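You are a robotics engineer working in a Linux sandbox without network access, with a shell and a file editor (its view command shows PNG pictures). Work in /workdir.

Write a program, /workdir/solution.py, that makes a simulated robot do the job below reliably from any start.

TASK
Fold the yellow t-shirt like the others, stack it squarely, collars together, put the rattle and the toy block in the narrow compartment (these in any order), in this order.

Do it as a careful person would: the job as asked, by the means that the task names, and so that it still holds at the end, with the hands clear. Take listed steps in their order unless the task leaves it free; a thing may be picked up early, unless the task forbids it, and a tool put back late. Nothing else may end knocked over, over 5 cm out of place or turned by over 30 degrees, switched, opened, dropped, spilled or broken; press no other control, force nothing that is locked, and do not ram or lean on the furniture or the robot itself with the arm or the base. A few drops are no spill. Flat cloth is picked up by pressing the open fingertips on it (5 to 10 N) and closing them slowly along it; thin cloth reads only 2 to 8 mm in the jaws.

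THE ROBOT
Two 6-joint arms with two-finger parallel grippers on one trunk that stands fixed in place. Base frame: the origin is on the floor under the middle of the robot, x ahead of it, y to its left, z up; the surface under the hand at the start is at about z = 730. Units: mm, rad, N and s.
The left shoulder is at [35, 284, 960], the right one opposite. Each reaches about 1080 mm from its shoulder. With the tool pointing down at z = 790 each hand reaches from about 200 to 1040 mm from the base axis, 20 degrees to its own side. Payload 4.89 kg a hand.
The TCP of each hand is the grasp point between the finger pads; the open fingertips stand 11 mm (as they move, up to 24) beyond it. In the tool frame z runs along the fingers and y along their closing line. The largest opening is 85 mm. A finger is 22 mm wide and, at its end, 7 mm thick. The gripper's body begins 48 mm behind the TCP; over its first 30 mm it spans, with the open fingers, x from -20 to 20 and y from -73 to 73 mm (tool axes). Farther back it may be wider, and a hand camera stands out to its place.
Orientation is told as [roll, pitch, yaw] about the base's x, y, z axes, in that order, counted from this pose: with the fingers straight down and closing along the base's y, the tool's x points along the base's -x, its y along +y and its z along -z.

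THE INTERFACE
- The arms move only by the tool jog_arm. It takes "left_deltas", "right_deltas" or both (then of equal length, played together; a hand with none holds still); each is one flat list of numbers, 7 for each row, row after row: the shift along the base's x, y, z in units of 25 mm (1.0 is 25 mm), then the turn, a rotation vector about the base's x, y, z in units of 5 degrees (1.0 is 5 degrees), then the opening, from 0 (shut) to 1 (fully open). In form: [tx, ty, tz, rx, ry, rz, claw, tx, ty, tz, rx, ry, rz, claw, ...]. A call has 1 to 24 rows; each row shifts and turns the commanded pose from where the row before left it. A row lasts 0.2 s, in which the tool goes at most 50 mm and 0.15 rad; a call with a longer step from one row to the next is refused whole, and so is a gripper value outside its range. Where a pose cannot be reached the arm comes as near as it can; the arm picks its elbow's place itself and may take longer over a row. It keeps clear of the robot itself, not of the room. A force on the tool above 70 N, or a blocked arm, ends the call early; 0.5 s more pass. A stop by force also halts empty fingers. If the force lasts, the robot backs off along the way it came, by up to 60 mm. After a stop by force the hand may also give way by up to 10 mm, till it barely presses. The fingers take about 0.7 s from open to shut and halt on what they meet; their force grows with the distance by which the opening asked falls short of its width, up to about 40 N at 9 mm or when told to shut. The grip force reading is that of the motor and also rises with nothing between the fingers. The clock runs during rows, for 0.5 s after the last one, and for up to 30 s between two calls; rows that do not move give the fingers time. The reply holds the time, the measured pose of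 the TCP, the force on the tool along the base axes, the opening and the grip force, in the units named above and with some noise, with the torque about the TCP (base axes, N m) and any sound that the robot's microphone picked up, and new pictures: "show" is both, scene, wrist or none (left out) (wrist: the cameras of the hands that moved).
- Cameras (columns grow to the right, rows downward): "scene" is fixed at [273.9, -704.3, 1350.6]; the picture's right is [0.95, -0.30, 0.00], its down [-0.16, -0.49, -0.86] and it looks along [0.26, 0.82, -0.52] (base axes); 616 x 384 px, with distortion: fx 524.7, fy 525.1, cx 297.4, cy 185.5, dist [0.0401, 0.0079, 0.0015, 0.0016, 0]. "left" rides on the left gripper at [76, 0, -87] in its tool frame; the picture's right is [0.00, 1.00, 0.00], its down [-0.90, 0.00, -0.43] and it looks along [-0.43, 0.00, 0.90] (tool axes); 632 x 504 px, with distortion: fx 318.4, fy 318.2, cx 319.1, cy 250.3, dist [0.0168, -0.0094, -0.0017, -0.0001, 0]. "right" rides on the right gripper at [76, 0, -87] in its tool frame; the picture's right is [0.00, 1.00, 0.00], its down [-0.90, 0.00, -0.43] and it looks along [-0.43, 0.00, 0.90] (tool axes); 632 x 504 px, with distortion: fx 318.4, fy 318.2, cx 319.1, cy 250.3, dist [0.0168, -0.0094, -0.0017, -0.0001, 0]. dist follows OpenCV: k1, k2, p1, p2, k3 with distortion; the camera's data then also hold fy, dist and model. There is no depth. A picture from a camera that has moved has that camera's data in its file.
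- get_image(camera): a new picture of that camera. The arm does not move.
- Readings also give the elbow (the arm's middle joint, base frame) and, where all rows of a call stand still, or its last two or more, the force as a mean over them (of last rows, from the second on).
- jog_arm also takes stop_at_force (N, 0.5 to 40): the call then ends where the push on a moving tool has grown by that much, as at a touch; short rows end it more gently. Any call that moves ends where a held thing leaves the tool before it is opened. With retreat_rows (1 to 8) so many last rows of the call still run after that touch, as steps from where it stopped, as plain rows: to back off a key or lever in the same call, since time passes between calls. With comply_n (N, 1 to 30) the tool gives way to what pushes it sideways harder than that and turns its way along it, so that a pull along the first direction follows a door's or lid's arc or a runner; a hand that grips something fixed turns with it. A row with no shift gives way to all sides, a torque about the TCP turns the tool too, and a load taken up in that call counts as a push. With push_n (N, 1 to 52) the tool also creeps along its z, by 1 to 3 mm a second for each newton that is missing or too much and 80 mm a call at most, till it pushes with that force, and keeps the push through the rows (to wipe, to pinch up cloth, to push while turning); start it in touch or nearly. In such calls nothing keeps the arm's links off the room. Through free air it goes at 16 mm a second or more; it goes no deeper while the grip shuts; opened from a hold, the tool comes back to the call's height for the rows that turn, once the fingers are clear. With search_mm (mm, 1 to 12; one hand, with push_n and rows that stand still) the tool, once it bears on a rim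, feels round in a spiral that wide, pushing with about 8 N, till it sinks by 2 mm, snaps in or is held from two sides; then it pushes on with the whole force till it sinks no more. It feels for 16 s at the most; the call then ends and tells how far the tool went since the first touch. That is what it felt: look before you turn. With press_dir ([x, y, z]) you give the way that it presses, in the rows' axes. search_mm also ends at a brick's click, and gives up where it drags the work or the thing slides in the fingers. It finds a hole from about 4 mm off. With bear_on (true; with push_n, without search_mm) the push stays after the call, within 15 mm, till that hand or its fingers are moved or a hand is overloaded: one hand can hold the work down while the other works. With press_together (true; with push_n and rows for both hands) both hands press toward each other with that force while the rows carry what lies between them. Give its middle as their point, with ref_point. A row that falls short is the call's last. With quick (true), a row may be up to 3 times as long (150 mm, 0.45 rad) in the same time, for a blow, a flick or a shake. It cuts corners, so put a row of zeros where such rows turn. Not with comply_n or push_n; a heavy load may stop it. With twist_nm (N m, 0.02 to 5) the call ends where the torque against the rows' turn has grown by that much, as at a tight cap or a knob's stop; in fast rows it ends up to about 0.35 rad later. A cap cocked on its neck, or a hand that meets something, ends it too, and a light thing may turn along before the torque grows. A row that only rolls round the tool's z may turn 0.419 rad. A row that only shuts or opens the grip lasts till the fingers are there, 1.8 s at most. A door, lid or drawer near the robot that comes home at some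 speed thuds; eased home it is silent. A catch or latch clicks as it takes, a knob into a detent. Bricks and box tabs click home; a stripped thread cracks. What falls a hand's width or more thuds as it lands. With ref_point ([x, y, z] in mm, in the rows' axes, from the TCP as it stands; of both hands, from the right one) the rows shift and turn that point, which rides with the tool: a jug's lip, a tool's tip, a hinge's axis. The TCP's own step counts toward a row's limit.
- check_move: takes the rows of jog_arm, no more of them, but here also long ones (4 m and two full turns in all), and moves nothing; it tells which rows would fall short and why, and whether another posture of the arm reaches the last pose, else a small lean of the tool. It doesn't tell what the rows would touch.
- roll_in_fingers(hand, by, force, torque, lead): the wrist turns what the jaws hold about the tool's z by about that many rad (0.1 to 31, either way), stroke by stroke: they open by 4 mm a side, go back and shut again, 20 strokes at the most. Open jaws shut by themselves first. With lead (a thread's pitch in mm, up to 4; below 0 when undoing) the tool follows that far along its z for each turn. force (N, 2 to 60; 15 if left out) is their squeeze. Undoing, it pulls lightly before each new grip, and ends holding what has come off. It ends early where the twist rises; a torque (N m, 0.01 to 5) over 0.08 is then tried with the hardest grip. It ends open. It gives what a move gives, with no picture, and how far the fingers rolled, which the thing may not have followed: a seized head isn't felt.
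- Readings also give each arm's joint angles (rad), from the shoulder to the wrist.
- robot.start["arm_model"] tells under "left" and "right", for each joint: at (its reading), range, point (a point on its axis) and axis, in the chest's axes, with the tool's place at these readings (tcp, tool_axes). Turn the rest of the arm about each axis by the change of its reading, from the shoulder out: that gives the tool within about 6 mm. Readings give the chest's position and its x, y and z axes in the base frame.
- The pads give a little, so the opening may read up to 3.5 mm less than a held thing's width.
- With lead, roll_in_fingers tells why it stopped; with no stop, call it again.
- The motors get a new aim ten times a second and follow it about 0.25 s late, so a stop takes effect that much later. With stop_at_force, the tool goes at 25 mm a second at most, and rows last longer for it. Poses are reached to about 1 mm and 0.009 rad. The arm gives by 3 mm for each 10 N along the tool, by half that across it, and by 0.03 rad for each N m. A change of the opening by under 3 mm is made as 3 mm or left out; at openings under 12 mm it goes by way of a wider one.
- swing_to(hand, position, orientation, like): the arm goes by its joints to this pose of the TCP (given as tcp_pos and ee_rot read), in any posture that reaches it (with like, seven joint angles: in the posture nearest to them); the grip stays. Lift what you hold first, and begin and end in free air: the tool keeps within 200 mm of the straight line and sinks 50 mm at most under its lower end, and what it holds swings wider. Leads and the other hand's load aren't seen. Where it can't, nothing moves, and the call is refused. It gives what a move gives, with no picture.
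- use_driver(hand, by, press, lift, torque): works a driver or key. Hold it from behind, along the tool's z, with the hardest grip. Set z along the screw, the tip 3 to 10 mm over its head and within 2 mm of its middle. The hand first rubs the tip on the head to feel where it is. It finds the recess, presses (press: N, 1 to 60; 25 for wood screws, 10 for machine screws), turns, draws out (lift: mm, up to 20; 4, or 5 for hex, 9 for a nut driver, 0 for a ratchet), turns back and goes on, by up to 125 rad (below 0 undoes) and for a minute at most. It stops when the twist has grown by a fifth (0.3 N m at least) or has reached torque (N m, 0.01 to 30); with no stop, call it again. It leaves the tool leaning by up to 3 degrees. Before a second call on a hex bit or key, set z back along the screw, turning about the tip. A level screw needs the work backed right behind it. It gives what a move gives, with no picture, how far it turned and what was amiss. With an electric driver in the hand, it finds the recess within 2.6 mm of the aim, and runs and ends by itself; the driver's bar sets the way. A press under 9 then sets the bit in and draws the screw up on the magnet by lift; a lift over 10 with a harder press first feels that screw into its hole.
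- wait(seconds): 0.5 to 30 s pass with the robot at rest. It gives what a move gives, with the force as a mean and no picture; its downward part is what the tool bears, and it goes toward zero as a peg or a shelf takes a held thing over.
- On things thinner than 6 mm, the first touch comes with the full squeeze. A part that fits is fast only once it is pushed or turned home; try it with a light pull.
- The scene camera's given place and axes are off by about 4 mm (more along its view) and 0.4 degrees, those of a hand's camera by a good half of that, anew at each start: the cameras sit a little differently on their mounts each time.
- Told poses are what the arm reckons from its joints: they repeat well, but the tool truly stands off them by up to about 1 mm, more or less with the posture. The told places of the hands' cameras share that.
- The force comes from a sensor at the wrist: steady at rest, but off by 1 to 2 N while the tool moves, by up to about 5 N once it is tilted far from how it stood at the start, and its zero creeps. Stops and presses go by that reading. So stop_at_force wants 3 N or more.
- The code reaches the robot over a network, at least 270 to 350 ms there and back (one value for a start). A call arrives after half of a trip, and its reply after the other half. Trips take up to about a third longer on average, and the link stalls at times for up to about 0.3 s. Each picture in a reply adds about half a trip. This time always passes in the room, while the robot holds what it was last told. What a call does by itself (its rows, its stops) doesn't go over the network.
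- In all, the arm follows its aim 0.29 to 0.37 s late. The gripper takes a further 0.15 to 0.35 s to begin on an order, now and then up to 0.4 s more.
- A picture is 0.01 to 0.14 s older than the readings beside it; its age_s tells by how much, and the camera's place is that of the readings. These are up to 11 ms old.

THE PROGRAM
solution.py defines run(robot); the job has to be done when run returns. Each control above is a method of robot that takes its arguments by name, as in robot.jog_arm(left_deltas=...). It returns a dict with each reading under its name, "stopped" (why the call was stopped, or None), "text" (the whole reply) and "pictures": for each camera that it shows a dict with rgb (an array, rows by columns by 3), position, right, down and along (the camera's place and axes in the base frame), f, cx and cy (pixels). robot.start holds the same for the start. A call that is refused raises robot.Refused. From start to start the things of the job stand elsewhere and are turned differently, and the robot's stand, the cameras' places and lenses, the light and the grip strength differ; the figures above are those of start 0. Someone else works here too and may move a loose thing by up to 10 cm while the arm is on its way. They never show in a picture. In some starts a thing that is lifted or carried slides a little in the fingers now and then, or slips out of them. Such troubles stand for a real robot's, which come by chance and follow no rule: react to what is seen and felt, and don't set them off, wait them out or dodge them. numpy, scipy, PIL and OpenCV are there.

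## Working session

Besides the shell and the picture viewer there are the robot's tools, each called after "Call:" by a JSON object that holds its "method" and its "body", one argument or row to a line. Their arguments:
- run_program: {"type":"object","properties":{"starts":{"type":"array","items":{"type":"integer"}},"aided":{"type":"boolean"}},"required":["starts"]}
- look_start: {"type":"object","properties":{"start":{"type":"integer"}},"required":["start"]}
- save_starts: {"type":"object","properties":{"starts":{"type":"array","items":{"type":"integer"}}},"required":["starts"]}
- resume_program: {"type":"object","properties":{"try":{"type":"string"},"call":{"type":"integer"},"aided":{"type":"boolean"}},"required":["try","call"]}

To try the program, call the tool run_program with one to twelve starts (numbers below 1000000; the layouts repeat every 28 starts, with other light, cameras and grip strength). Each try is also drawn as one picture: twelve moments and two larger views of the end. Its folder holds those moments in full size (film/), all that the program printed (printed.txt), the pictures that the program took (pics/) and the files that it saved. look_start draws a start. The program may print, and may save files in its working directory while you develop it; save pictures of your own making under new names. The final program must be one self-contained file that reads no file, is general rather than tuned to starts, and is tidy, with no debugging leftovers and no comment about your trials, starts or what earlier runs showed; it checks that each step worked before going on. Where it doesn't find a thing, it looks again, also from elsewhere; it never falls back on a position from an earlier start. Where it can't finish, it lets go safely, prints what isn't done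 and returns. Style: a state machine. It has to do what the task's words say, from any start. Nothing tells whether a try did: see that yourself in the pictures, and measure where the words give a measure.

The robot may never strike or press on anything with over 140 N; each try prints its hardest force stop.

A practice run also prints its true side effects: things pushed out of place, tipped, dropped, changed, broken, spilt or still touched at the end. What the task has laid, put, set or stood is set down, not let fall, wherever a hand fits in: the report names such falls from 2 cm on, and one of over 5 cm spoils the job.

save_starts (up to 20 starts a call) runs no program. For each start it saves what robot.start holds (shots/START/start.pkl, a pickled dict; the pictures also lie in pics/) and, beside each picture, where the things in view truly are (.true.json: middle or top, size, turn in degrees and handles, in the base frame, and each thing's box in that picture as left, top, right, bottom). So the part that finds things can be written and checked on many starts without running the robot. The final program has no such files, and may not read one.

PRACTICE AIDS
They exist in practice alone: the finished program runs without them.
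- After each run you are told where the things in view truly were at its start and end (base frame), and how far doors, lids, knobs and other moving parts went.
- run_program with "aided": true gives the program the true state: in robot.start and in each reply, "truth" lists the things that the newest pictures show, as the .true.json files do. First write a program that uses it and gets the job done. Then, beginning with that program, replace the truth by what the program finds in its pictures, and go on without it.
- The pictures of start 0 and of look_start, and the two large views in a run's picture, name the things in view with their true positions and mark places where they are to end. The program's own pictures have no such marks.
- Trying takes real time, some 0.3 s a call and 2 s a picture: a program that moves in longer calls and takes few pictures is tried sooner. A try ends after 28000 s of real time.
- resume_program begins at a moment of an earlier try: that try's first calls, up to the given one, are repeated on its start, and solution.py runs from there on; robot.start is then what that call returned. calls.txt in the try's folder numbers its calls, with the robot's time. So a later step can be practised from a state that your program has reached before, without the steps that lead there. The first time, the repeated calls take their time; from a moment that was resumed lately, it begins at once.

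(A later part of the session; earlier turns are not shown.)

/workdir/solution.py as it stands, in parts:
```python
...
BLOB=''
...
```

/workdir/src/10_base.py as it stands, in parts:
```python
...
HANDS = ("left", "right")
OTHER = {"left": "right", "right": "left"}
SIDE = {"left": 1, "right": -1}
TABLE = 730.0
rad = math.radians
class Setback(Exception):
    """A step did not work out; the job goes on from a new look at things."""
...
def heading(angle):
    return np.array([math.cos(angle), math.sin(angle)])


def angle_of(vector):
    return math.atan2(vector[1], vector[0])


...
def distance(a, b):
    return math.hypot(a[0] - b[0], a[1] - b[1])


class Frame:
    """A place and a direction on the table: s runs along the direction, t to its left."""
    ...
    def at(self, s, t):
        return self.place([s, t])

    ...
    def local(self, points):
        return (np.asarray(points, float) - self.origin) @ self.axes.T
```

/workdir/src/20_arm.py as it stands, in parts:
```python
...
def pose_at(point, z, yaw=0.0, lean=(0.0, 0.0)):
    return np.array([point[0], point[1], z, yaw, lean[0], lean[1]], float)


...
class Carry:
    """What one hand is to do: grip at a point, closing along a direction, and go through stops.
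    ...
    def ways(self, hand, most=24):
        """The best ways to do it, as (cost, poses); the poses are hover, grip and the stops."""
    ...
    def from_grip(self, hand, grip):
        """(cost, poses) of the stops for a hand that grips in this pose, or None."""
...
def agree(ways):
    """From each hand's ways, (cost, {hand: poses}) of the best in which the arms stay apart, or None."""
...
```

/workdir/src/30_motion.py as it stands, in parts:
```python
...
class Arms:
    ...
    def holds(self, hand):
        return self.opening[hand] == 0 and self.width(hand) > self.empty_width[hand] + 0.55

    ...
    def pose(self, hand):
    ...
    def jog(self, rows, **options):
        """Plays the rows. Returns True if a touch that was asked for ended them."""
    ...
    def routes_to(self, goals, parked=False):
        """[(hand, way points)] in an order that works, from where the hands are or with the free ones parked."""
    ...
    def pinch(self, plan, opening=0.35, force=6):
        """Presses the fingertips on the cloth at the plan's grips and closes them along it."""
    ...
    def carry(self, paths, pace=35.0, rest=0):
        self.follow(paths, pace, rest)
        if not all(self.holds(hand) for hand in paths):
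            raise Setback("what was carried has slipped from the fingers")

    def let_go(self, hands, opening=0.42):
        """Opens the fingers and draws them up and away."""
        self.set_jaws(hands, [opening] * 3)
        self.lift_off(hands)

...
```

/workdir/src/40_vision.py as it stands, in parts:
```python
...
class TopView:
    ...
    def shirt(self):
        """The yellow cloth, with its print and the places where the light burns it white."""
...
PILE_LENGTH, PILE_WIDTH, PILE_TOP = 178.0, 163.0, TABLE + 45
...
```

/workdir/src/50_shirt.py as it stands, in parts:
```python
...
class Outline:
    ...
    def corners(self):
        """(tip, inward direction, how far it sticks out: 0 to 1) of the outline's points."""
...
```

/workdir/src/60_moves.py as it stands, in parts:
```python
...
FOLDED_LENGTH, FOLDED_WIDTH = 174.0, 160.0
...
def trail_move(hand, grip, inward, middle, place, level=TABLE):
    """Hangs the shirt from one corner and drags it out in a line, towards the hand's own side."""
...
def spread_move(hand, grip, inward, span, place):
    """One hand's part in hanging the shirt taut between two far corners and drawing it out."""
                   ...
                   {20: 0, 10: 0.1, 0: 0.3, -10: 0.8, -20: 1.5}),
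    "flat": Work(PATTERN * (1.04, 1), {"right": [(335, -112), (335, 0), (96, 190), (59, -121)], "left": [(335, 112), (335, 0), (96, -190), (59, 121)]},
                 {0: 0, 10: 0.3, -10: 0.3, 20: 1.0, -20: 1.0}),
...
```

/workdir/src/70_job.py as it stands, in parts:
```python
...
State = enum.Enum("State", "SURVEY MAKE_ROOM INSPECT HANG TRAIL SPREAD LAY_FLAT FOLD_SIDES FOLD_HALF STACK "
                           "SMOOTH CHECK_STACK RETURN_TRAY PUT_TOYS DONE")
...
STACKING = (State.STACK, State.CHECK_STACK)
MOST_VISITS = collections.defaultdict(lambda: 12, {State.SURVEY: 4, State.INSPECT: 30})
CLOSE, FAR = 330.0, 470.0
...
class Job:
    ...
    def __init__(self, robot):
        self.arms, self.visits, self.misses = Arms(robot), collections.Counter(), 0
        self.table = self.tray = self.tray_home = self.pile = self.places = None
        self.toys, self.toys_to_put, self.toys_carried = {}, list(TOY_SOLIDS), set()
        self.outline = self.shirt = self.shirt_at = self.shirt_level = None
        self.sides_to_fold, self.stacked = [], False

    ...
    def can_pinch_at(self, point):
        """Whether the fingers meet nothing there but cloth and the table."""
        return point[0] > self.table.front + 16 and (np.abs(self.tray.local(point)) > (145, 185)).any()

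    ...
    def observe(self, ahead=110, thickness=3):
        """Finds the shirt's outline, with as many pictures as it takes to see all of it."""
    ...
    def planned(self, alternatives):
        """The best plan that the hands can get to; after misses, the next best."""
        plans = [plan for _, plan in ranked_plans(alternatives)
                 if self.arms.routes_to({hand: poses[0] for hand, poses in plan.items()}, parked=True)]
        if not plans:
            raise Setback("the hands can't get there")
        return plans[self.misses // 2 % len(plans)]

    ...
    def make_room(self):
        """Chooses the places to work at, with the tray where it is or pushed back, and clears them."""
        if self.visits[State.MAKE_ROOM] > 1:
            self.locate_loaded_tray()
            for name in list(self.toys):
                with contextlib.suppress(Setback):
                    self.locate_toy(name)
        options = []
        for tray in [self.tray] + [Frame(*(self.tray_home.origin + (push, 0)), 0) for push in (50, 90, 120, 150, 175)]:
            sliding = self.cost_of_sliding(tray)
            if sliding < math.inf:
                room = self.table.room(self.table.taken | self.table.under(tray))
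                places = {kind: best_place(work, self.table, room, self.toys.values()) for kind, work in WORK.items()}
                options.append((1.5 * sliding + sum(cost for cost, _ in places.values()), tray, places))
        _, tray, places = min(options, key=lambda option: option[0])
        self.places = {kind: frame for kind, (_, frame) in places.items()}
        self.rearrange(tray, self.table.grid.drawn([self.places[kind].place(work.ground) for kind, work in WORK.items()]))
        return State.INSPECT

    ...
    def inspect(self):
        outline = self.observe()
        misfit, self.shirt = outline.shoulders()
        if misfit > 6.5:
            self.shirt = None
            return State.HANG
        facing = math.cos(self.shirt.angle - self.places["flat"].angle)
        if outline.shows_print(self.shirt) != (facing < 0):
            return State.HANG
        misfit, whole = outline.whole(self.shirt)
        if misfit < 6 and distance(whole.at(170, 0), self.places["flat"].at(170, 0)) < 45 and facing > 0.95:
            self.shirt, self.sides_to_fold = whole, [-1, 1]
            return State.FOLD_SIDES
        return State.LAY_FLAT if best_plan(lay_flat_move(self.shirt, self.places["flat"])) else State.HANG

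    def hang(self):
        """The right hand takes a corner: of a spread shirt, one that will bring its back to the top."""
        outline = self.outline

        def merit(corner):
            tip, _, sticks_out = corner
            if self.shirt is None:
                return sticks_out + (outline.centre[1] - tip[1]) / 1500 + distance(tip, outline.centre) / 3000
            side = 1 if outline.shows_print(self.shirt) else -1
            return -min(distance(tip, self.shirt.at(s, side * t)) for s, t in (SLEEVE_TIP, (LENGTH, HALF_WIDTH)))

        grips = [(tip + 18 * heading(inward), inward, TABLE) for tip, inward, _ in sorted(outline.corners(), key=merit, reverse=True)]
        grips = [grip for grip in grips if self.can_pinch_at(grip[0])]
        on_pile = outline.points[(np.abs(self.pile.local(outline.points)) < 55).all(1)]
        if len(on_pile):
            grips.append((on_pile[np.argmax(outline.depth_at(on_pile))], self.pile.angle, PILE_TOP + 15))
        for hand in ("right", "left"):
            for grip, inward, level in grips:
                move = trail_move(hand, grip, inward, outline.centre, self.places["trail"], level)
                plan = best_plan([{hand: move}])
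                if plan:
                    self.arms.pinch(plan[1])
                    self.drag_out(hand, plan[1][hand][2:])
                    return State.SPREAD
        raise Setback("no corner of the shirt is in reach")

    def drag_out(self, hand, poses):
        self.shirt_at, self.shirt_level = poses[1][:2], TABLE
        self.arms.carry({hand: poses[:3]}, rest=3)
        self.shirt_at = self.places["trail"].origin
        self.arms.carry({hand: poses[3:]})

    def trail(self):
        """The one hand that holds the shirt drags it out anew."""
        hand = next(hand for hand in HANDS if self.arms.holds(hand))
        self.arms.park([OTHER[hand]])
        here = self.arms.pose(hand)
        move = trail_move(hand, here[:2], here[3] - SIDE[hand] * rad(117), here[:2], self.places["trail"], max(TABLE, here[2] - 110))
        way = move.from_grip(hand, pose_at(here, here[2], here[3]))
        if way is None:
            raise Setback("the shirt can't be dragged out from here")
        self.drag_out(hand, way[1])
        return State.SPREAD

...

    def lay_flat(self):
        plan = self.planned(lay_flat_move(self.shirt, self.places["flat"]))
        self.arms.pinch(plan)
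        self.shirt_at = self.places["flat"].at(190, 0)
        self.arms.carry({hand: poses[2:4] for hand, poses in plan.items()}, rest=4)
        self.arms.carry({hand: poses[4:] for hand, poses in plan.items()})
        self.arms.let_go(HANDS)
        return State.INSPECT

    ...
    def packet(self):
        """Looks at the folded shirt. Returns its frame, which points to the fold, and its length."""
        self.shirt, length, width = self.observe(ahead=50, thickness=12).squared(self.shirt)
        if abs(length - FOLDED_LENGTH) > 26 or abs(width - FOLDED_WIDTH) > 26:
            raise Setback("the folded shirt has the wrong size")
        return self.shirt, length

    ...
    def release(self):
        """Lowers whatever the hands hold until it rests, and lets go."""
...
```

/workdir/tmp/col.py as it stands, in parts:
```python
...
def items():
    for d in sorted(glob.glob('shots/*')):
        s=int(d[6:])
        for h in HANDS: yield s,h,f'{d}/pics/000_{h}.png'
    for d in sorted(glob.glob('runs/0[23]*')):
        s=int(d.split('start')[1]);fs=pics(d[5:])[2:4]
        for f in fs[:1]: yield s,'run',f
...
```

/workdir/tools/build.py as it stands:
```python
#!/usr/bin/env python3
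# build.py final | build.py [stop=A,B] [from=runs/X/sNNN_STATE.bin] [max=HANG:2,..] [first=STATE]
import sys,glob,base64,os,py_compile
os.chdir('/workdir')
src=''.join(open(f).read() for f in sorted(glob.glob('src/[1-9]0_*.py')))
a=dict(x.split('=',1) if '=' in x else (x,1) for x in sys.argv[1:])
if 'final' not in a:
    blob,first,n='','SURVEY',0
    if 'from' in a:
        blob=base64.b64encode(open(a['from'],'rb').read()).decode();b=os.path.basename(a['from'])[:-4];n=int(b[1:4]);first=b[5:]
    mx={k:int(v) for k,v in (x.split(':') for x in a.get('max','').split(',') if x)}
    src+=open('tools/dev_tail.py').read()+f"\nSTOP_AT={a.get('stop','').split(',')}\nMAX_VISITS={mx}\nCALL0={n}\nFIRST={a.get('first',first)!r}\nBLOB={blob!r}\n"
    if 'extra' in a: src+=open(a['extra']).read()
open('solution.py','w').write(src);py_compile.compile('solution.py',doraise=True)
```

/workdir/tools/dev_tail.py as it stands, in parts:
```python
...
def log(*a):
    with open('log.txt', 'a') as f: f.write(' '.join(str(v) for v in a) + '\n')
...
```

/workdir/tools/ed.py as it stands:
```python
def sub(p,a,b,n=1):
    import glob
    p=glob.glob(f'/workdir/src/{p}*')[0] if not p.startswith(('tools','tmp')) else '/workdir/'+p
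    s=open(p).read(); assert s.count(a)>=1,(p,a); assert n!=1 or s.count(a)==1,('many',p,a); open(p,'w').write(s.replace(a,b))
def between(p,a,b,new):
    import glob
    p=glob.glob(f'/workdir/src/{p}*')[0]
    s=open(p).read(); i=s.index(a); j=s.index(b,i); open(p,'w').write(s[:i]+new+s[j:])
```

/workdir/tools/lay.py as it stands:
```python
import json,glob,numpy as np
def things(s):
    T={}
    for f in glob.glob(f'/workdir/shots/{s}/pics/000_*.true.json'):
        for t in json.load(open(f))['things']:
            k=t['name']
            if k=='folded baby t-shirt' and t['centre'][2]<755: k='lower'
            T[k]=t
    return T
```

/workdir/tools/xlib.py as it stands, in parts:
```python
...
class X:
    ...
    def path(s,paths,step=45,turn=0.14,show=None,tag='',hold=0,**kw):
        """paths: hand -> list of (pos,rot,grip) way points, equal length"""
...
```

View /workdir/tmp/a.png

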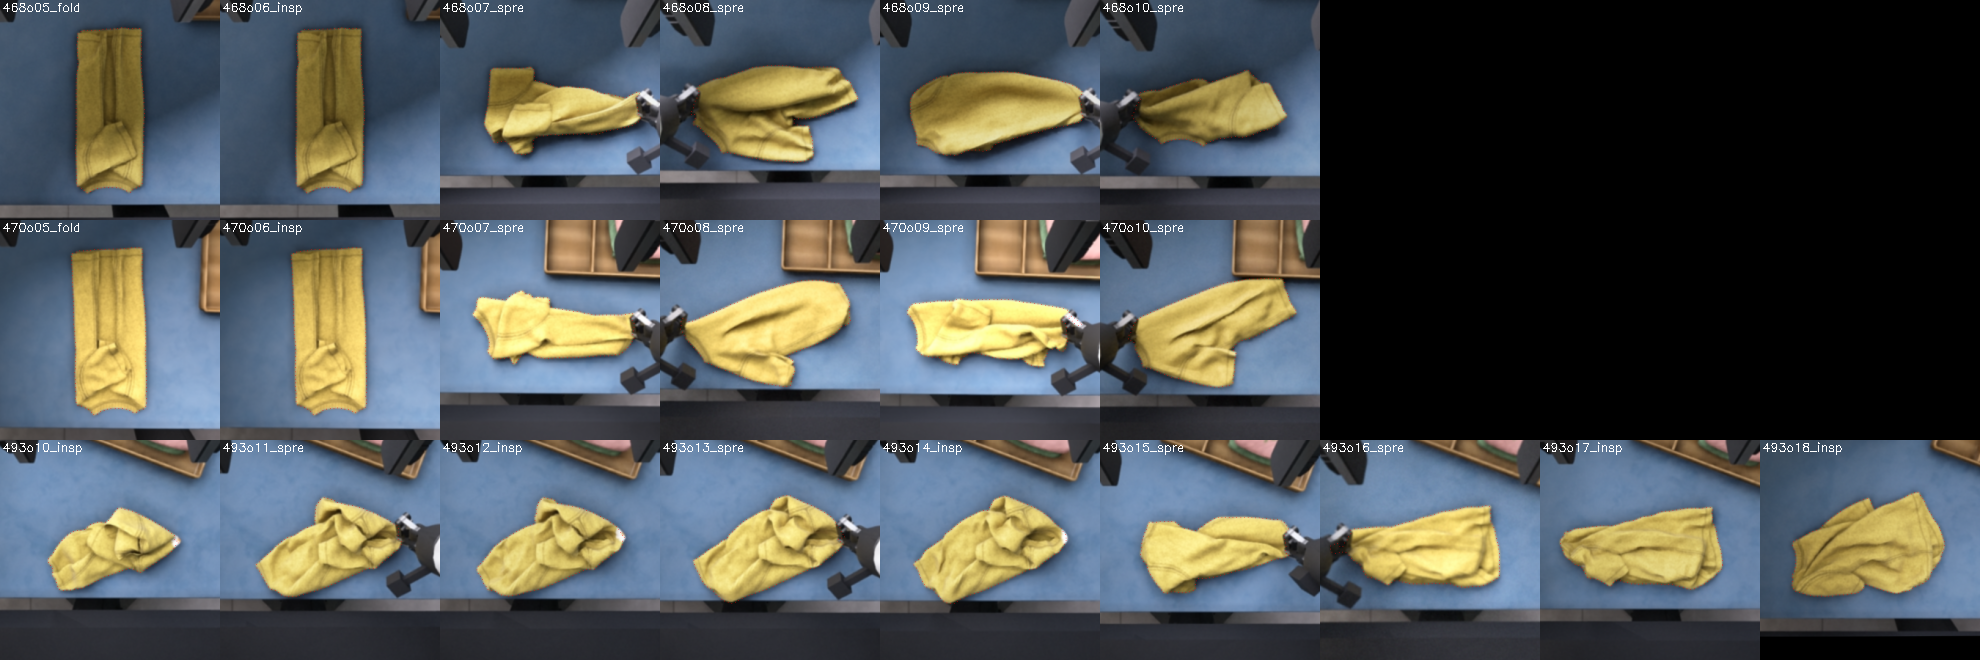

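```bash
cd /workdir && python3 - <<'E'
import sys;sys.path.insert(0,'tools')
from ed import *
sub('60','''{"right": [(335, -112), (335, 0), (96, 190), (59, -121)], "left": [(335, 112), (335, 0), (96, -190), (59, 121)]},''',
'''{"right": [(335, -112), (335, 0), (96, 190), (59, -121), (20, -55)],
                                       "left": [(335, 112), (335, 0), (96, -190), (59, 121), (20, 55)]},''')
sub('70','for push in (50, 90, 120, 150, 175)','for push in (50, 90, 120, 150, 175, 195)')
sub('70','        if misfit > 6.5:\n','        if misfit > 6.5 or outline.area < 55000:\n')
sub('70','''        grips = [grip for grip in grips if self.can_pinch_at(grip[0])]
''','''        grips = [grip for grip in grips if self.can_pinch_at(grip[0]) and sum(distance(grip[0], p) < 15 for p in self.grips_tried) < 2]
''')
sub('70','''                if plan:
                    self.arms.pinch(plan[1])
                    self.drag_out(hand, plan[1][hand][2:])
''','''                if plan and self.arms.routes_to({hand: plan[1][hand][0]}, parked=True):
                    self.grips_tried.append(grip)
                    self.arms.pinch(plan[1])
                    self.grips_tried.clear()
                    self.drag_out(hand, plan[1][hand][2:])
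''')
sub('70','self.sides_to_fold, self.stacked = [], False','self.grips_tried, self.sides_to_fold, self.stacked = [], [], False')
between('70','''        move = trail_move(hand, here[:2], here[3] - SIDE''','    def lay_flat(self):','''        for inward in here[3] - SIDE[hand] * np.radians([117, -63]):
            move = trail_move(hand, here[:2], inward, here[:2], self.places["trail"], max(TABLE, here[2] - 110))
            way = move.from_grip(hand, pose_at(here, here[2], here[3]))
            if way:
                self.drag_out(hand, way[1])
                return State.SPREAD
        raise Setback("the shirt can't be dragged out from here")

    def spread(self):
        """The free hand takes the far end of the trail; if that is long enough, both spread the shirt."""
        holder = next(hand for hand in HANDS if self.arms.holds(hand))
        free, here = OTHER[holder], self.arms.pose(holder)
        outline = self.observe(ahead=60)
        reaches = np.linalg.norm(outline.rim - here[:2], axis=1)
        far = np.argmax(reaches)
        inward = outline.inward(24)[far]
        grip = outline.rim[far] + 17 * heading(inward)
        if reaches.min() > 130 or not self.can_pinch_at(grip):
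            self.release()
            raise Setback("the shirt doesn't trail from the hand")
        span = distance(grip, here) - 8
        place = self.places["spread"]
        held = spread_move(holder, here[:2], here[3] - SIDE[holder] * math.pi / 2, span, place).from_grip(holder, here)
        plan = held and agree({holder: [(held[0], [here, here] + held[1])],
                               free: spread_move(free, grip, inward, span, place).ways(free)})
        if span < 345 or not plan:
            return self.change_hands(holder, grip, inward)
        self.arms.pinch({free: plan[1][free]})
        self.shirt_at = place.at(-90, 0)
        self.arms.carry({hand: poses[2:] for hand, poses in plan[1].items()})
        self.arms.let_go(HANDS)
        return State.INSPECT

    def change_hands(self, holder, far_grip, far_inward):
        """The free hand takes the shirt over: by turns at a corner beside the trail, as a sleeve is, and at its far end."""
        free, here = OTHER[holder], self.arms.pose(holder)
        trail = Frame(*here[:2], angle_of(far_grip - here[:2]))
        grips = [(tip + 18 * heading(inward), inward) for tip, inward, _ in self.outline.corners()]
        beside = [grip for grip in grips if self.can_pinch_at(grip[0]) and trail.local(grip[0])[0] > 130]
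        beside.sort(key=lambda grip: -abs(trail.local(grip[0])[1]))
        for grip, inward in beside * (self.visits[State.TRAIL] % 2 == 0) + [(far_grip, far_inward)]:
            plan = agree({holder: [(0, [here, here])], free: Carry(grip, inward, [], slack=rad(90), z=TABLE + 30).ways(free)})
            if plan:
                self.arms.pinch({free: plan[1][free]})
                self.arms.let_go([holder])
                return State.TRAIL
        raise Setback("the free hand can't take the shirt over")

''')
sub('70','''        if abs(length - FOLDED_LENGTH) > 26 or abs(width - FOLDED_WIDTH) > 26:
''','''        if abs(length - PILE_LENGTH) > 27 or abs(width - PILE_WIDTH) > 27:
''')
E
python3 tmp/tp.py 2>&1 | cut -c1-150 | sed -n '1,2p;10p;15p;17,18p;21p;23p;26p'; ls runs/039_start468/*.bin | tail -12 | xargs -n1 basename | tr '\n' ' '; sed -n 80,140p tools/dev_tail.py
```

```text
0 288  SLIDE[150   0] | W(28 -11 0) hang 0.1 spr 0.0 lay 0.1 sides 0.1 0.1 half 0.6 SLIDE[-150    0] stack 1.0 bl:l0.0>[651 -79] at:r0.0>[764 -95] 3s
1 488  at:l14.3>[916 330] SLIDE[175   0] | W(28 4 0) hang 0.7 spr 0.0 lay 0.9 sides 1.4 1.2 half 0.6 SLIDE[-175    0] stack 2.5 bl:l0.0>[797  -2] at:l
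9 238  SLIDE[120   0] | W(26 -153 0) hang 0.1 spr 0.0 lay 0.1 sides 0.1 0.1 half 0.6 SLIDE[-120    0] stack 1.5 bl:r0.0>[ 602 -211] at:r0.0>[ 716 -217
14 238  SLIDE[150   0] | W(26 4 0) hang 0.1 spr 0.0 lay 0.1 sides 0.1 0.1 half 0.6 SLIDE[-150    0] stack 0.1 bl:r0.0>[555 -58] at:l0.0>[667 -36] 4s
16 188  SLIDE[150   0] | W(52 -51 0) hang 0.1 spr 0.0 lay 0.1 sides 0.1 0.1 half 0.6 SLIDE[-150    0] stack 0.6 bl:r0.0>[556 -11] at:r0.0>[669 -27] 4s
17 188  SLIDE[90  0] | W(64 153 10) hang 0.1 spr 0.0 lay 0.5 sides 0.1 1.7 half 0.7 SLIDE[-90   0] stack 0.1 bl:l0.0>[585   2] at:r0.0>[692 -38] 3s
20 188  at:l0.0>[700  66] SLIDE[150   0] | W(64 120 0) hang 0.1 spr 0.0 lay 0.1 sides 0.1 0.1 half 0.6 SLIDE[-150    0] stack 0.1 bl:l0.0>[ 481 -102] 
22 188  at:r0.0>[700 162] SLIDE[150   0] | W(64 162 0) hang 0.1 spr 0.0 lay 0.2 sides 0.1 1.0 half 0.7 SLIDE[-150    0] stack 0.1 bl:l0.0>[492 -55] at
25 388  SLIDE[150   0] | W(28 -24 0) hang 0.3 spr 0.0 lay 0.1 sides 0.1 0.1 half 0.6 SLIDE[-150    0] stack 1.0 bl:l0.0>[713   7] at:l0.1>[827  11] 4s
s074_FOLD_SIDES.bin s085_FOLD_HALF.bin s085_INSPECT.bin s087_HANG.bin s093_SPREAD.bin s100_TRAIL.bin s104_SPREAD.bin s111_TRAIL.bin s115_SPREAD.bin s122_TRAIL.bin s126_SPREAD.bin s133_TRAIL.bin         return out
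    setattr(Job, name, g)
for _s in State:
    if _s is not State.DONE: _wrap(_s)
class _Proxy:
    def __init__(s, r, n): s.r, s.n, s.start, s.Refused, s.npic = r, n, r.start, r.Refused, 0
    def jog_arm(s, **k):
        s.n += 1; out = s.r.jog_arm(**k)
        if (out['stopped'] and 'stop_at_force' not in k) or any('out of reach' in key for key in out): log('    TEXT', out['text'][:900].replace('\n', ' | '))
        if 'sound' in out['text'].lower() or 'thud' in out['text']: log('    SOUND', [l for l in out['text'].split('\n') if 'sound' in l.lower() or 'thud' in l])
        return out
    def get_image(s, **k):
        out = s.r.get_image(**k); s.n += 1; s.npic += 1; s.pic = out['pictures'][k['camera']]
        for t in out.get('truth') or []:
            if t['name'] == 'baby t-shirt' and _J.get('last') != str(t['centre']) + str(t['top_z']):
                _J['last'] = str(t['centre']) + str(t['top_z']); log('    truth', t['centre'], 'top', t['top_z'], 'open', t['lies_open'], 'corners', t['corners'])
        return out
def run(robot):
    _J['t0'] = time.time(); _J['robot'] = _Proxy(robot, CALL0)
    job = Job(_J['robot'])
    if BLOB: _load(job, base64.b64decode(BLOB))
    try: job.run(State[FIRST])
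    except _Stop: log('stopped (dev)')
    log('end call', _J['robot'].n, 't=%.0f' % job.arms.reading['clock'], 'real %.0f' % (time.time() - _J['t0']))
def side_views(job, z=790):
    """low views of the shirt, from the left and from the front"""
    arms = job.arms; c = job.shirt_at
    for name, way, hand in (('L', job.shirt.angle + math.pi / 2 * (1 if math.cos(job.shirt.angle) < 0 else -1), 'left'), ('F', wrap(job.shirt.angle, math.pi), 'right')):
        for tilt in (76, 70, 64, 58, 50):
            tilt = rad(tilt); d = 290
            pose = pose_at(c - d * math.sin(tilt) * heading(way), z + d * math.cos(tilt), wrap(way), (tilt - CAMERA_TILT) * heading(way))
            pose[:3] -= turn_of(pose) @ CAMERA_OFFSET
            if pose[2] > 795 and links(hand, pose) is not None: break
        else: continue
        try:
            arms.park([OTHER[hand]]); arms.travel({hand: pose}, 1.0)
        except Setback: continue
        pic = arms.picture(hand); im = pic['rgb'][::-1, ::-1, ::-1][170:330, 170:460]
        cv2.imwrite('v%s%d.png' % (name, _J['robot'].n), cv2.resize(im, None, fx=1.5, fy=1.5, interpolation=cv2.INTER_CUBIC))
    arms.park(HANDS)
```

```bash
cd /workdir && tools/build.py from=runs/039_start468/s085_INSPECT.bin stop=FOLD_SIDES max=HANG:5,TRAIL:8
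```

```text
(no output)
```

Call:
{"method": "resume_program", "body": {
  "try": "039_start468",
  "call": 85
}}

```text
start 468: the program ran to its end; ended at 703 s after 143 calls; force stops 0; side effects: gift tray was pushed out of place; picture: runs/043_start468/film.png
truly, at the start (base frame, mm): baby t-shirt middle [313.0, -121.0, 753.0], its own corners (two of the hem, then the upper outer ends) [[352.0, -58.0, 765.0], [379.0, -207.0, 732.0], [221.0, -152.0, 731.0], [331.0, -42.0, 757.0]], the middle of its top edge [347.0, -48.0, 732.0], 25% lying open; rattle middle [703.0, 19.0, 748.0], turned 0.0 degrees; narrow compartment top [547.0, -100.0, 735.0], turned -89.0 degrees; toy block middle [807.0, 0.0, 750.0], turned 165.0 degrees; folded baby t-shirt middle [553.0, -261.0, 765.0], turned -88.0 degrees; folded baby t-shirt middle [549.0, -258.0, 745.0], turned -90.0 degrees; gift tray middle [549.0, -210.0, 743.0], turned -89.0 degrees
truly, at the end (base frame, mm): baby t-shirt middle [371.0, 104.0, 735.0], its own corners (two of the hem, then the upper outer ends) [[557.0, 215.0, 736.0], [510.0, -12.0, 735.0], [285.0, -58.0, 731.0], [298.0, 303.0, 738.0]], the middle of its top edge [222.0, 106.0, 732.0], 92% lying open; rattle middle [688.0, 45.0, 748.0], turned 1.0 degrees; narrow compartment top [699.0, -104.0, 735.0], turned -91.0 degrees; toy block middle [807.0, 0.0, 750.0], turned 165.0 degrees; folded baby t-shirt middle [699.0, -265.0, 765.0], turned -90.0 degrees; folded baby t-shirt middle [695.0, -263.0, 745.0], turned -92.0 degrees
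```

```bash
cd /workdir && cat > tmp/m2.py <<'E'
import glob,cv2,numpy as np,os,sys
rows=[]
for r in sys.argv[1:]:
    r,*k=r.split(':');fs=sorted(glob.glob(f'/workdir/runs/{r}/o*.png'))[int(k[0]) if k else 0:]
    for j in range(0,len(fs),9):
        ims=[]
        for f in fs[j:j+9]:
            im=cv2.resize(cv2.imread(f)[20:380,20:380],(200,200),interpolation=cv2.INTER_AREA);cv2.putText(im,r[-3:]+os.path.basename(f)[:8],(2,11),0,0.4,(255,255,255),1);ims.append(im)
        while len(ims)<9: ims.append(ims[0]*0)
        rows.append(np.hstack(ims))
cv2.imwrite('/workdir/tmp/a.png',np.vstack(rows))
E
r=$(ls runs | tail -1); python3 tmp/m2.py $r; cut -c1-130 runs/$r/log.txt | grep -v "plan\|carry\|outline" | tr '\n' ' ' | sed 's/== /\n/g;s/  */ /g'
```

```text
INSPECT call 85 t=238 real 0 shoulders (11.3 F(466 28 104)) 
HANG call 87 t=239 real 2 pinch right[551 55 759 y13 l0] w4.0 
SPREAD call 93 t=263 real 71 pinch left[224 51 757 y-205 l0] w4.8 
TRAIL call 101 t=290 real 188 
SPREAD call 105 t=304 real 247 pinch right[369 -72 757 y10 l0] w2.5 
TRAIL call 112 t=323 real 338 
SPREAD call 116 t=340 real 394 pinch left[314 136 758 y-41 l1] w4.5 
TRAIL call 123 t=360 real 482 
SPREAD call 127 t=376 real 538 pinch right[364 -162 757 y18 l1] w3.5 
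INSPECT call 136 t=402 real 645 shoulders (5.1 F(336 5 -44)) shows_print True 
HANG call 139 t=409 real 650 shows_print True shows_print True shows_print True shows_print True shows_print True shows_print True shows_print True pinch right[517 60 758 y36 l0] w4.5 
SPREAD call 145 t=434 real 732 pinch left[275 139 756 y-175 l1] w4.5 
TRAIL call 153 t=459 real 838 
SPREAD call 157 t=474 real 905 pinch right[385 -160 758 y2 l0] w4.0 
INSPECT call 166 t=502 real 1043 shoulders (10.6 F(294 -151 18)) 
HANG call 169 t=508 real 1051 pinch right[516 -275 757 y-32 l0] w2.5 
SPREAD call 175 t=529 real 1121 pinch left[232 155 758 y-162 l0] w4.0 
INSPECT call 184 t=555 real 1233 shoulders (5.0 F(577 -103 177)) shows_print True whole (19.4 F(613 -88 179)) 
LAY_FLAT call 188 t=565 real 1242 pinch left[523 25 757 y-68 l0] w3.5 right[508 -225 760 y62 l0] w6.0 
INSPECT call 196 t=595 real 1347 shoulders (8.7 F(249 205 -14)) 
HANG call 199 t=602 real 1353 pinch right[252 -66 756 y112 l0] w3.5 
SPREAD call 205 t=626 real 1413 pinch left[406 164 757 y-23 l0] w2.8 
INSPECT call 214 t=656 real 1546 shoulders (3.1 F(377 -223 52)) shows_print False whole (20.9 F(516 -292 111)) 
LAY_FLAT call 217 t=663 real 1553 pinch left[317 -98 756 y-63 l0] w2.5 right[515 -250 759 y-12 l0] w4.8 
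INSPECT call 225 t=694 real 1653 shoulders (3.6 F(205 103 0)) shows_print False whole (4.4 F(204 116 -4)) 
FOLD_SIDES call 228 t=702 real 1659 stopped (dev) end call 228 t=702 real 1659 
```

View /workdir/tmp/a.png

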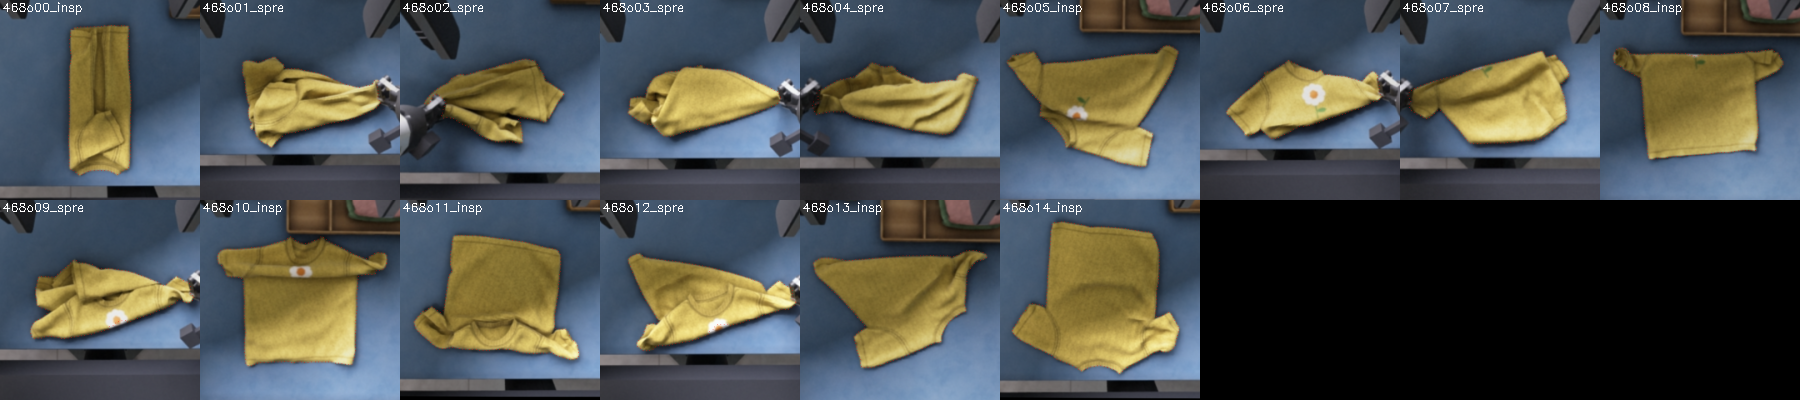

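```bash
cd /workdir && python3 - <<'E'
import sys;sys.path.insert(0,'tools')
from ed import *
sub('70','{State.SURVEY: 4, State.INSPECT: 30}','{State.SURVEY: 4, State.INSPECT: 30, State.TRAIL: 24, State.SPREAD: 40}')
E
tools/build.py from=runs/042_start493/s104_MAKE_ROOM.bin max=HANG:6,TRAIL:10 extra=tmp/e4.py
```

```text
(no output)
```

Call:
{"method": "resume_program", "body": {
  "try": "042_start493",
  "call": 104
}}

```text
start 493: the program ran to its end; ended at 724 s after 124 calls; force stops 0; side effects: baby tee is still touched; picture: runs/044_start493/film.png
truly, at the start (base frame, mm): baby t-shirt middle [316.0, -68.0, 753.0], its own corners (two of the hem, then the upper outer ends) [[365.0, -13.0, 765.0], [365.0, -164.0, 732.0], [219.0, -82.0, 731.0], [348.0, 7.0, 757.0]], the middle of its top edge [362.0, -2.0, 732.0], 25% lying open; rattle middle [690.0, 245.0, 748.0], turned -8.0 degrees; narrow compartment top [647.0, -20.0, 735.0], turned -111.0 degrees; toy block middle [679.0, 383.0, 750.0], turned 26.0 degrees; folded baby t-shirt middle [593.0, -172.0, 765.0], turned -109.0 degrees; folded baby t-shirt middle [590.0, -174.0, 745.0], turned -112.0 degrees; gift tray middle [608.0, -123.0, 743.0], turned -111.0 degrees; square plate middle [550.0, 590.0, 738.0], turned -90.0 degrees; leaflet middle [779.0, 690.0, 863.0], turned -90.0 degrees; boxwood sprig middle [543.0, 740.0, 798.0], turned -90.0 degrees
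truly, at the end (base frame, mm): baby t-shirt middle [342.0, -25.0, 742.0], its own corners (two of the hem, then the upper outer ends) [[311.0, 40.0, 740.0], [294.0, 158.0, 732.0], [345.0, 106.0, 733.0], [312.0, -223.0, 739.0]], the middle of its top edge [328.0, -100.0, 732.0], 51% lying open; rattle middle [690.0, 245.0, 748.0], turned -8.0 degrees; narrow compartment top [647.0, -20.0, 735.0], turned -111.0 degrees; toy block middle [679.0, 383.0, 750.0], turned 26.0 degrees; folded baby t-shirt middle [593.0, -172.0, 765.0], turned -109.0 degrees; folded baby t-shirt middle [590.0, -174.0, 745.0], turned -112.0 degrees; gift tray middle [608.0, -123.0, 743.0], turned -111.0 degrees
```

```bash
cd /workdir && r=$(ls runs | tail -1); python3 tmp/m2.py $r; cut -c1-130 runs/$r/log.txt | grep -v "plan\|carry\|outline\|shows_print" | tr '\n' ' ' | sed 's/== /\n/g;s/  */ /g'
```

```text
MAKE_ROOM call 104 t=319 real 0 tray F(608 -121 -21) pile F(589 -171 -18) toys {'rattle': F(690 242 263), 'toy block': F(680 381 27)} edges [ 188. 883. -316. 
INSPECT call 104 t=319 real 0 shoulders (9.9 F(613 -86 -104)) 
HANG call 106 t=322 real 3 pinch right[606 -174 807 y44 l0] w1.6 
SPREAD call 112 t=345 real 83 pinch left[246 67 757 y-172 l0] w2.5 
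TRAIL call 120 t=366 real 165 
SPREAD call 124 t=384 real 226 pinch right[358 -108 758 y23 l0] w4.0 
TRAIL call 131 t=403 real 318 
SPREAD call 135 t=420 real 389 pinch left[263 61 757 y-124 l0] w5.6 
TRAIL call 142 t=444 real 494 
SPREAD call 146 t=461 real 560 pinch right[395 -35 763 y12 l0] w7.8 
TRAIL call 153 t=475 real 636 
SPREAD call 156 t=490 real 709 pinch left[288 62 757 y-140 l0] w2.8 
TRAIL call 163 t=508 real 791 
SPREAD call 167 t=522 real 869 pinch right[257 -108 759 y155 l1] w5.3 
TRAIL call 174 t=545 real 1016 
SPREAD call 178 t=562 real 1085 pinch left[385 -6 762 y-88 l0] w2.8 
TRAIL call 185 t=586 real 1187 
SPREAD call 189 t=604 real 1255 pinch right[359 -10 758 y12 l0] w4.7 
TRAIL call 196 t=623 real 1339 
SPREAD call 199 t=637 real 1392 pinch left[399 38 756 y-61 l0] w2.5 
TRAIL call 206 t=653 real 1461 
SPREAD call 210 t=669 real 1510 pinch right[293 -112 756 y-20 l0] w2.8 
TRAIL call 217 t=691 real 1593 
SPREAD call 221 t=707 real 1645 pinch left[244 20 756 y-89 l1] w2.5 
TRAIL call 228 t=724 real 1700 stopped (dev) end call 228 t=724 real 1700 
```

View /workdir/tmp/a.png

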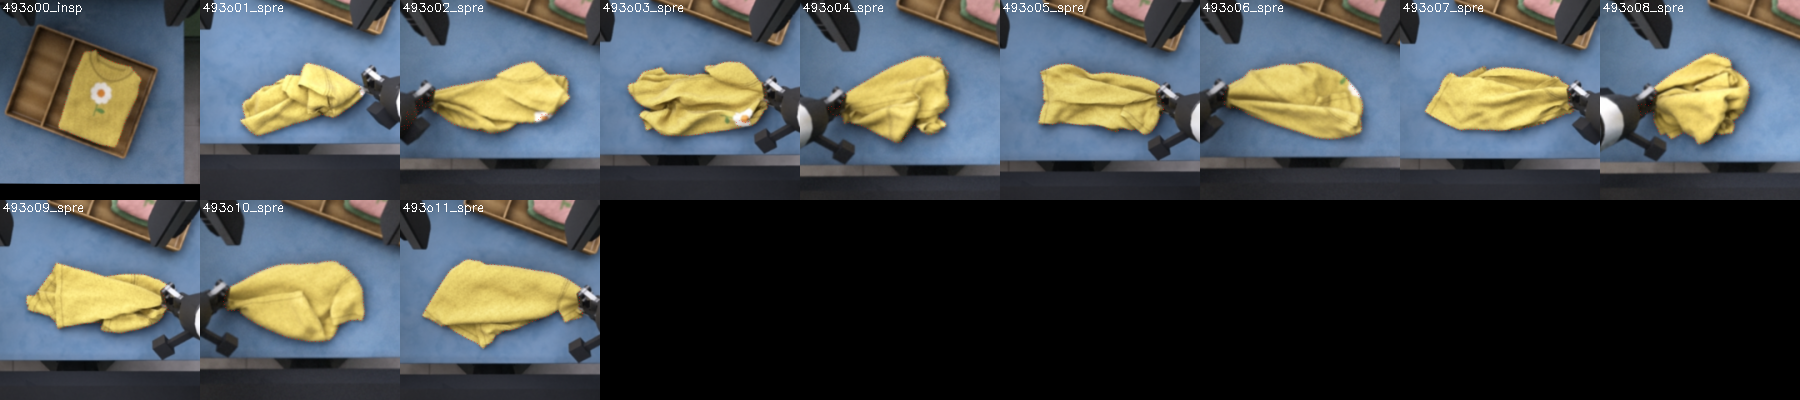

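```bash
cd /workdir && cp -r src bak/src_1350 && python3 - <<'E'
import sys;sys.path.insert(0,'tools')
from ed import *
sub('30','''    def let_go(self, hands''','''    def shake(self, hand):
        """Shakes out the cloth that hangs from the hand."""
        strokes = [(0, 0, 5), (0, 0, -5), (0, 0, 0)] * 3 + [(0, 2.5, 0), (0, -5, 0), (0, 0, 0), (0, 5, 0), (0, 0, 0), (0, -5, 0), (0, 2.5, 0)]
        self.jog({hand: [[*stroke, 0, 0, 0, 0] for stroke in strokes + [(0, 0, 0)] * 8]}, quick=True)

    def let_go(self, hands''')
sub('70','''        self.arms.carry({hand: poses[:3]}, rest=3)
''','''        if self.visits[State.SPREAD] or BLOB:
            self.arms.carry({hand: poses[:2]})
            self.arms.shake(hand)
            self.arms.carry({hand: poses[2:3]}, rest=3)
        else:
            self.arms.carry({hand: poses[:3]}, rest=3)
''')
sub('70','beside * (self.visits[State.TRAIL] % 2 == 0)','beside * 0')
E
tools/build.py from=runs/042_start493/s104_MAKE_ROOM.bin max=HANG:3,TRAIL:4 stop=FOLD_SIDES
```

```text
(no output)
```

Call:
{"method": "resume_program", "body": {
  "try": "042_start493",
  "call": 104
}}

```text
start 493: the program ran to its end; ended at 545 s after 71 calls; force stops 0; side effects: baby tee is still touched; picture: runs/045_start493/film.png
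truly, at the start (base frame, mm): baby t-shirt middle [316.0, -68.0, 753.0], its own corners (two of the hem, then the upper outer ends) [[365.0, -13.0, 765.0], [365.0, -164.0, 732.0], [219.0, -82.0, 731.0], [348.0, 7.0, 757.0]], the middle of its top edge [362.0, -2.0, 732.0], 25% lying open; rattle middle [690.0, 245.0, 748.0], turned -8.0 degrees; narrow compartment top [647.0, -20.0, 735.0], turned -111.0 degrees; toy block middle [679.0, 383.0, 750.0], turned 26.0 degrees; folded baby t-shirt middle [593.0, -172.0, 765.0], turned -109.0 degrees; folded baby t-shirt middle [590.0, -174.0, 745.0], turned -112.0 degrees; gift tray middle [608.0, -123.0, 743.0], turned -111.0 degrees; square plate middle [550.0, 590.0, 738.0], turned -90.0 degrees; leaflet middle [779.0, 690.0, 863.0], turned -90.0 degrees; boxwood sprig middle [543.0, 740.0, 798.0], turned -90.0 degrees
truly, at the end (base frame, mm): baby t-shirt middle [334.0, -61.0, 744.0], its own corners (two of the hem, then the upper outer ends) [[333.0, 29.0, 732.0], [401.0, 94.0, 735.0], [258.0, -31.0, 744.0], [319.0, -124.0, 737.0]], the middle of its top edge [324.0, -165.0, 735.0], 45% lying open; rattle middle [690.0, 245.0, 748.0], turned -8.0 degrees; narrow compartment top [647.0, -20.0, 735.0], turned -111.0 degrees; toy block middle [679.0, 383.0, 750.0], turned 26.0 degrees; folded baby t-shirt middle [593.0, -172.0, 765.0], turned -109.0 degrees; folded baby t-shirt middle [590.0, -174.0, 745.0], turned -112.0 degrees; gift tray middle [608.0, -123.0, 743.0], turned -111.0 degrees
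!! HANG the cloth was missed
```

```bash
cd /workdir && cat > tmp/lg.sh <<'E'
r=$(ls runs | tail -1); python3 tmp/m2.py $r; cut -c1-130 runs/$r/log.txt | grep -v "plan\|carry\|outline\|shows_print" | tr '\n' ' ' | sed 's/== /\n/g;s/  */ /g'; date
E
sh tmp/lg.sh
```

```text
MAKE_ROOM call 104 t=319 real 0 tray F(608 -121 -21) pile F(589 -171 -18) toys {'rattle': F(690 242 263), 'toy block': F(680 381 27)} edges [ 188. 883. -316. 
INSPECT call 104 t=319 real 0 shoulders (10.2 F(611 -86 -103)) 
HANG call 106 t=322 real 5 pinch right[604 -174 876 y45 l1] w36.0 !! Missed the cloth was missed | line 1459 
INSPECT call 111 t=336 real 72 shoulders (9.9 F(618 -88 -107)) 
HANG call 113 t=339 real 75 pinch right[604 -173 808 y45 l1] w1.6 
SPREAD call 120 t=370 real 211 pinch left[304 94 757 y0 l0] w5.6 
TRAIL call 127 t=393 real 314 
SPREAD call 132 t=415 real 411 pinch right[325 -103 759 y12 l0] w2.5 
TRAIL call 139 t=430 real 476 
SPREAD call 144 t=451 real 559 pinch left[280 126 756 y26 l0] w3.1 
TRAIL call 151 t=467 real 628 
SPREAD call 156 t=488 real 712 pinch right[323 -134 756 y-5 l0] w5.3 
TRAIL call 163 t=507 real 787 
SPREAD call 168 t=529 real 879 pinch left[352 119 756 y1 l0] w2.8 
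TRAIL call 175 t=544 real 946 stopped (dev) end call 175 t=544 real 946 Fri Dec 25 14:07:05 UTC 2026
```

View /workdir/tmp/a.png

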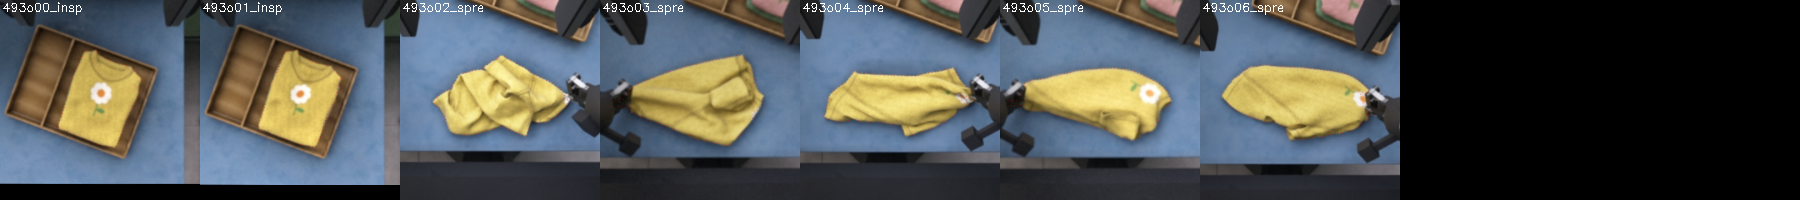

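```bash
cd /workdir && cp bak/src_1350/* src/ && python3 - <<'E'
import sys;sys.path.insert(0,'tools')
from ed import *
between('70','    def change_hands(self','    def lay_flat(self):','')
sub('70','''        if span < 345 or not plan:
            return self.change_hands(holder, grip, inward)
''','''        if span < 240 or not plan:
            self.arms.pinch(self.planned([{free: Carry(grip, inward, [], slack=rad(90), z=TABLE + 30)}]))
            self.arms.let_go([holder])
            return State.TRAIL
''')
E
tools/build.py from=runs/042_start493/s104_MAKE_ROOM.bin max=HANG:6,TRAIL:4 stop=FOLD_SIDES
```

```text
(no output)
```

Call:
{"method": "resume_program", "body": {
  "try": "042_start493",
  "call": 104
}}

```text
start 493: the program ran to its end; ended at 685 s after 112 calls; force stops 0; side effects: none; picture: runs/046_start493/film.png
truly, at the start (base frame, mm): baby t-shirt middle [316.0, -68.0, 753.0], its own corners (two of the hem, then the upper outer ends) [[365.0, -13.0, 765.0], [365.0, -164.0, 732.0], [219.0, -82.0, 731.0], [348.0, 7.0, 757.0]], the middle of its top edge [362.0, -2.0, 732.0], 25% lying open; rattle middle [690.0, 245.0, 748.0], turned -8.0 degrees; narrow compartment top [647.0, -20.0, 735.0], turned -111.0 degrees; toy block middle [679.0, 383.0, 750.0], turned 26.0 degrees; folded baby t-shirt middle [593.0, -172.0, 765.0], turned -109.0 degrees; folded baby t-shirt middle [590.0, -174.0, 745.0], turned -112.0 degrees; gift tray middle [608.0, -123.0, 743.0], turned -111.0 degrees; square plate middle [550.0, 590.0, 738.0], turned -90.0 degrees; leaflet middle [779.0, 690.0, 863.0], turned -90.0 degrees; boxwood sprig middle [543.0, 740.0, 798.0], turned -90.0 degrees
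truly, at the end (base frame, mm): baby t-shirt middle [456.0, 239.0, 740.0], its own corners (two of the hem, then the upper outer ends) [[545.0, 403.0, 750.0], [346.0, 343.0, 732.0], [359.0, 99.0, 733.0], [410.0, 269.0, 737.0]], the middle of its top edge [463.0, 118.0, 733.0], 54% lying open; rattle middle [690.0, 245.0, 748.0], turned -8.0 degrees; narrow compartment top [647.0, -20.0, 735.0], turned -111.0 degrees; toy block middle [679.0, 383.0, 750.0], turned 26.0 degrees; folded baby t-shirt middle [593.0, -172.0, 765.0], turned -109.0 degrees; folded baby t-shirt middle [590.0, -174.0, 745.0], turned -112.0 degrees
```

```bash
cd /workdir && sh tmp/lg.sh
```

```text
MAKE_ROOM call 104 t=319 real 0 tray F(608 -121 -21) pile F(589 -171 -18) toys {'rattle': F(690 242 263), 'toy block': F(680 381 27)} edges [ 188. 883. -316. 
INSPECT call 104 t=319 real 0 shoulders (10.1 F(611 -86 -103)) 
HANG call 106 t=322 real 3 pinch right[604 -174 808 y45 l0] w1.6 
SPREAD call 112 t=345 real 80 pinch left[240 68 757 y57 l10] w6.5 
INSPECT call 121 t=379 real 214 shoulders (8.0 F(540 157 160)) 
HANG call 124 t=385 real 219 pinch right[543 380 758 y108 l10] w2.8 
SPREAD call 131 t=412 real 283 pinch left[282 138 757 y3 l0] w5.3 
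INSPECT call 140 t=440 real 382 shoulders (4.9 F(364 346 -42)) 
HANG call 143 t=446 real 387 pinch right[502 79 758 y-7 l1] w2.8 
SPREAD call 149 t=470 real 440 pinch left[350 136 758 y-18 l0] w5.9 
INSPECT call 158 t=498 real 553 shoulders (4.6 F(418 407 -58)) 
HANG call 161 t=504 real 560 pinch right[472 416 758 y8 l10] w5.9 
SPREAD call 168 t=535 real 644 pinch left[375 124 756 y-8 l0] w1.9 
INSPECT call 177 t=561 real 756 shoulders (9.4 F(529 151 154)) 
HANG call 180 t=567 real 762 pinch right[503 89 759 y18 l0] w3.7 
SPREAD call 186 t=595 real 857 pinch left[404 110 756 y-28 l0] w2.8 
INSPECT call 195 t=619 real 966 shoulders (9.9 F(466 408 -77)) 
HANG call 198 t=625 real 970 pinch right[493 86 758 y8 l0] w4.3 
SPREAD call 204 t=652 real 1057 pinch left[412 92 756 y-31 l0] w2.8 
INSPECT call 213 t=678 real 1160 shoulders (7.5 F(449 404 -75)) 
HANG call 216 t=684 real 1165 stopped (dev) end call 216 t=684 real 1165 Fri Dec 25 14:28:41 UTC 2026
```

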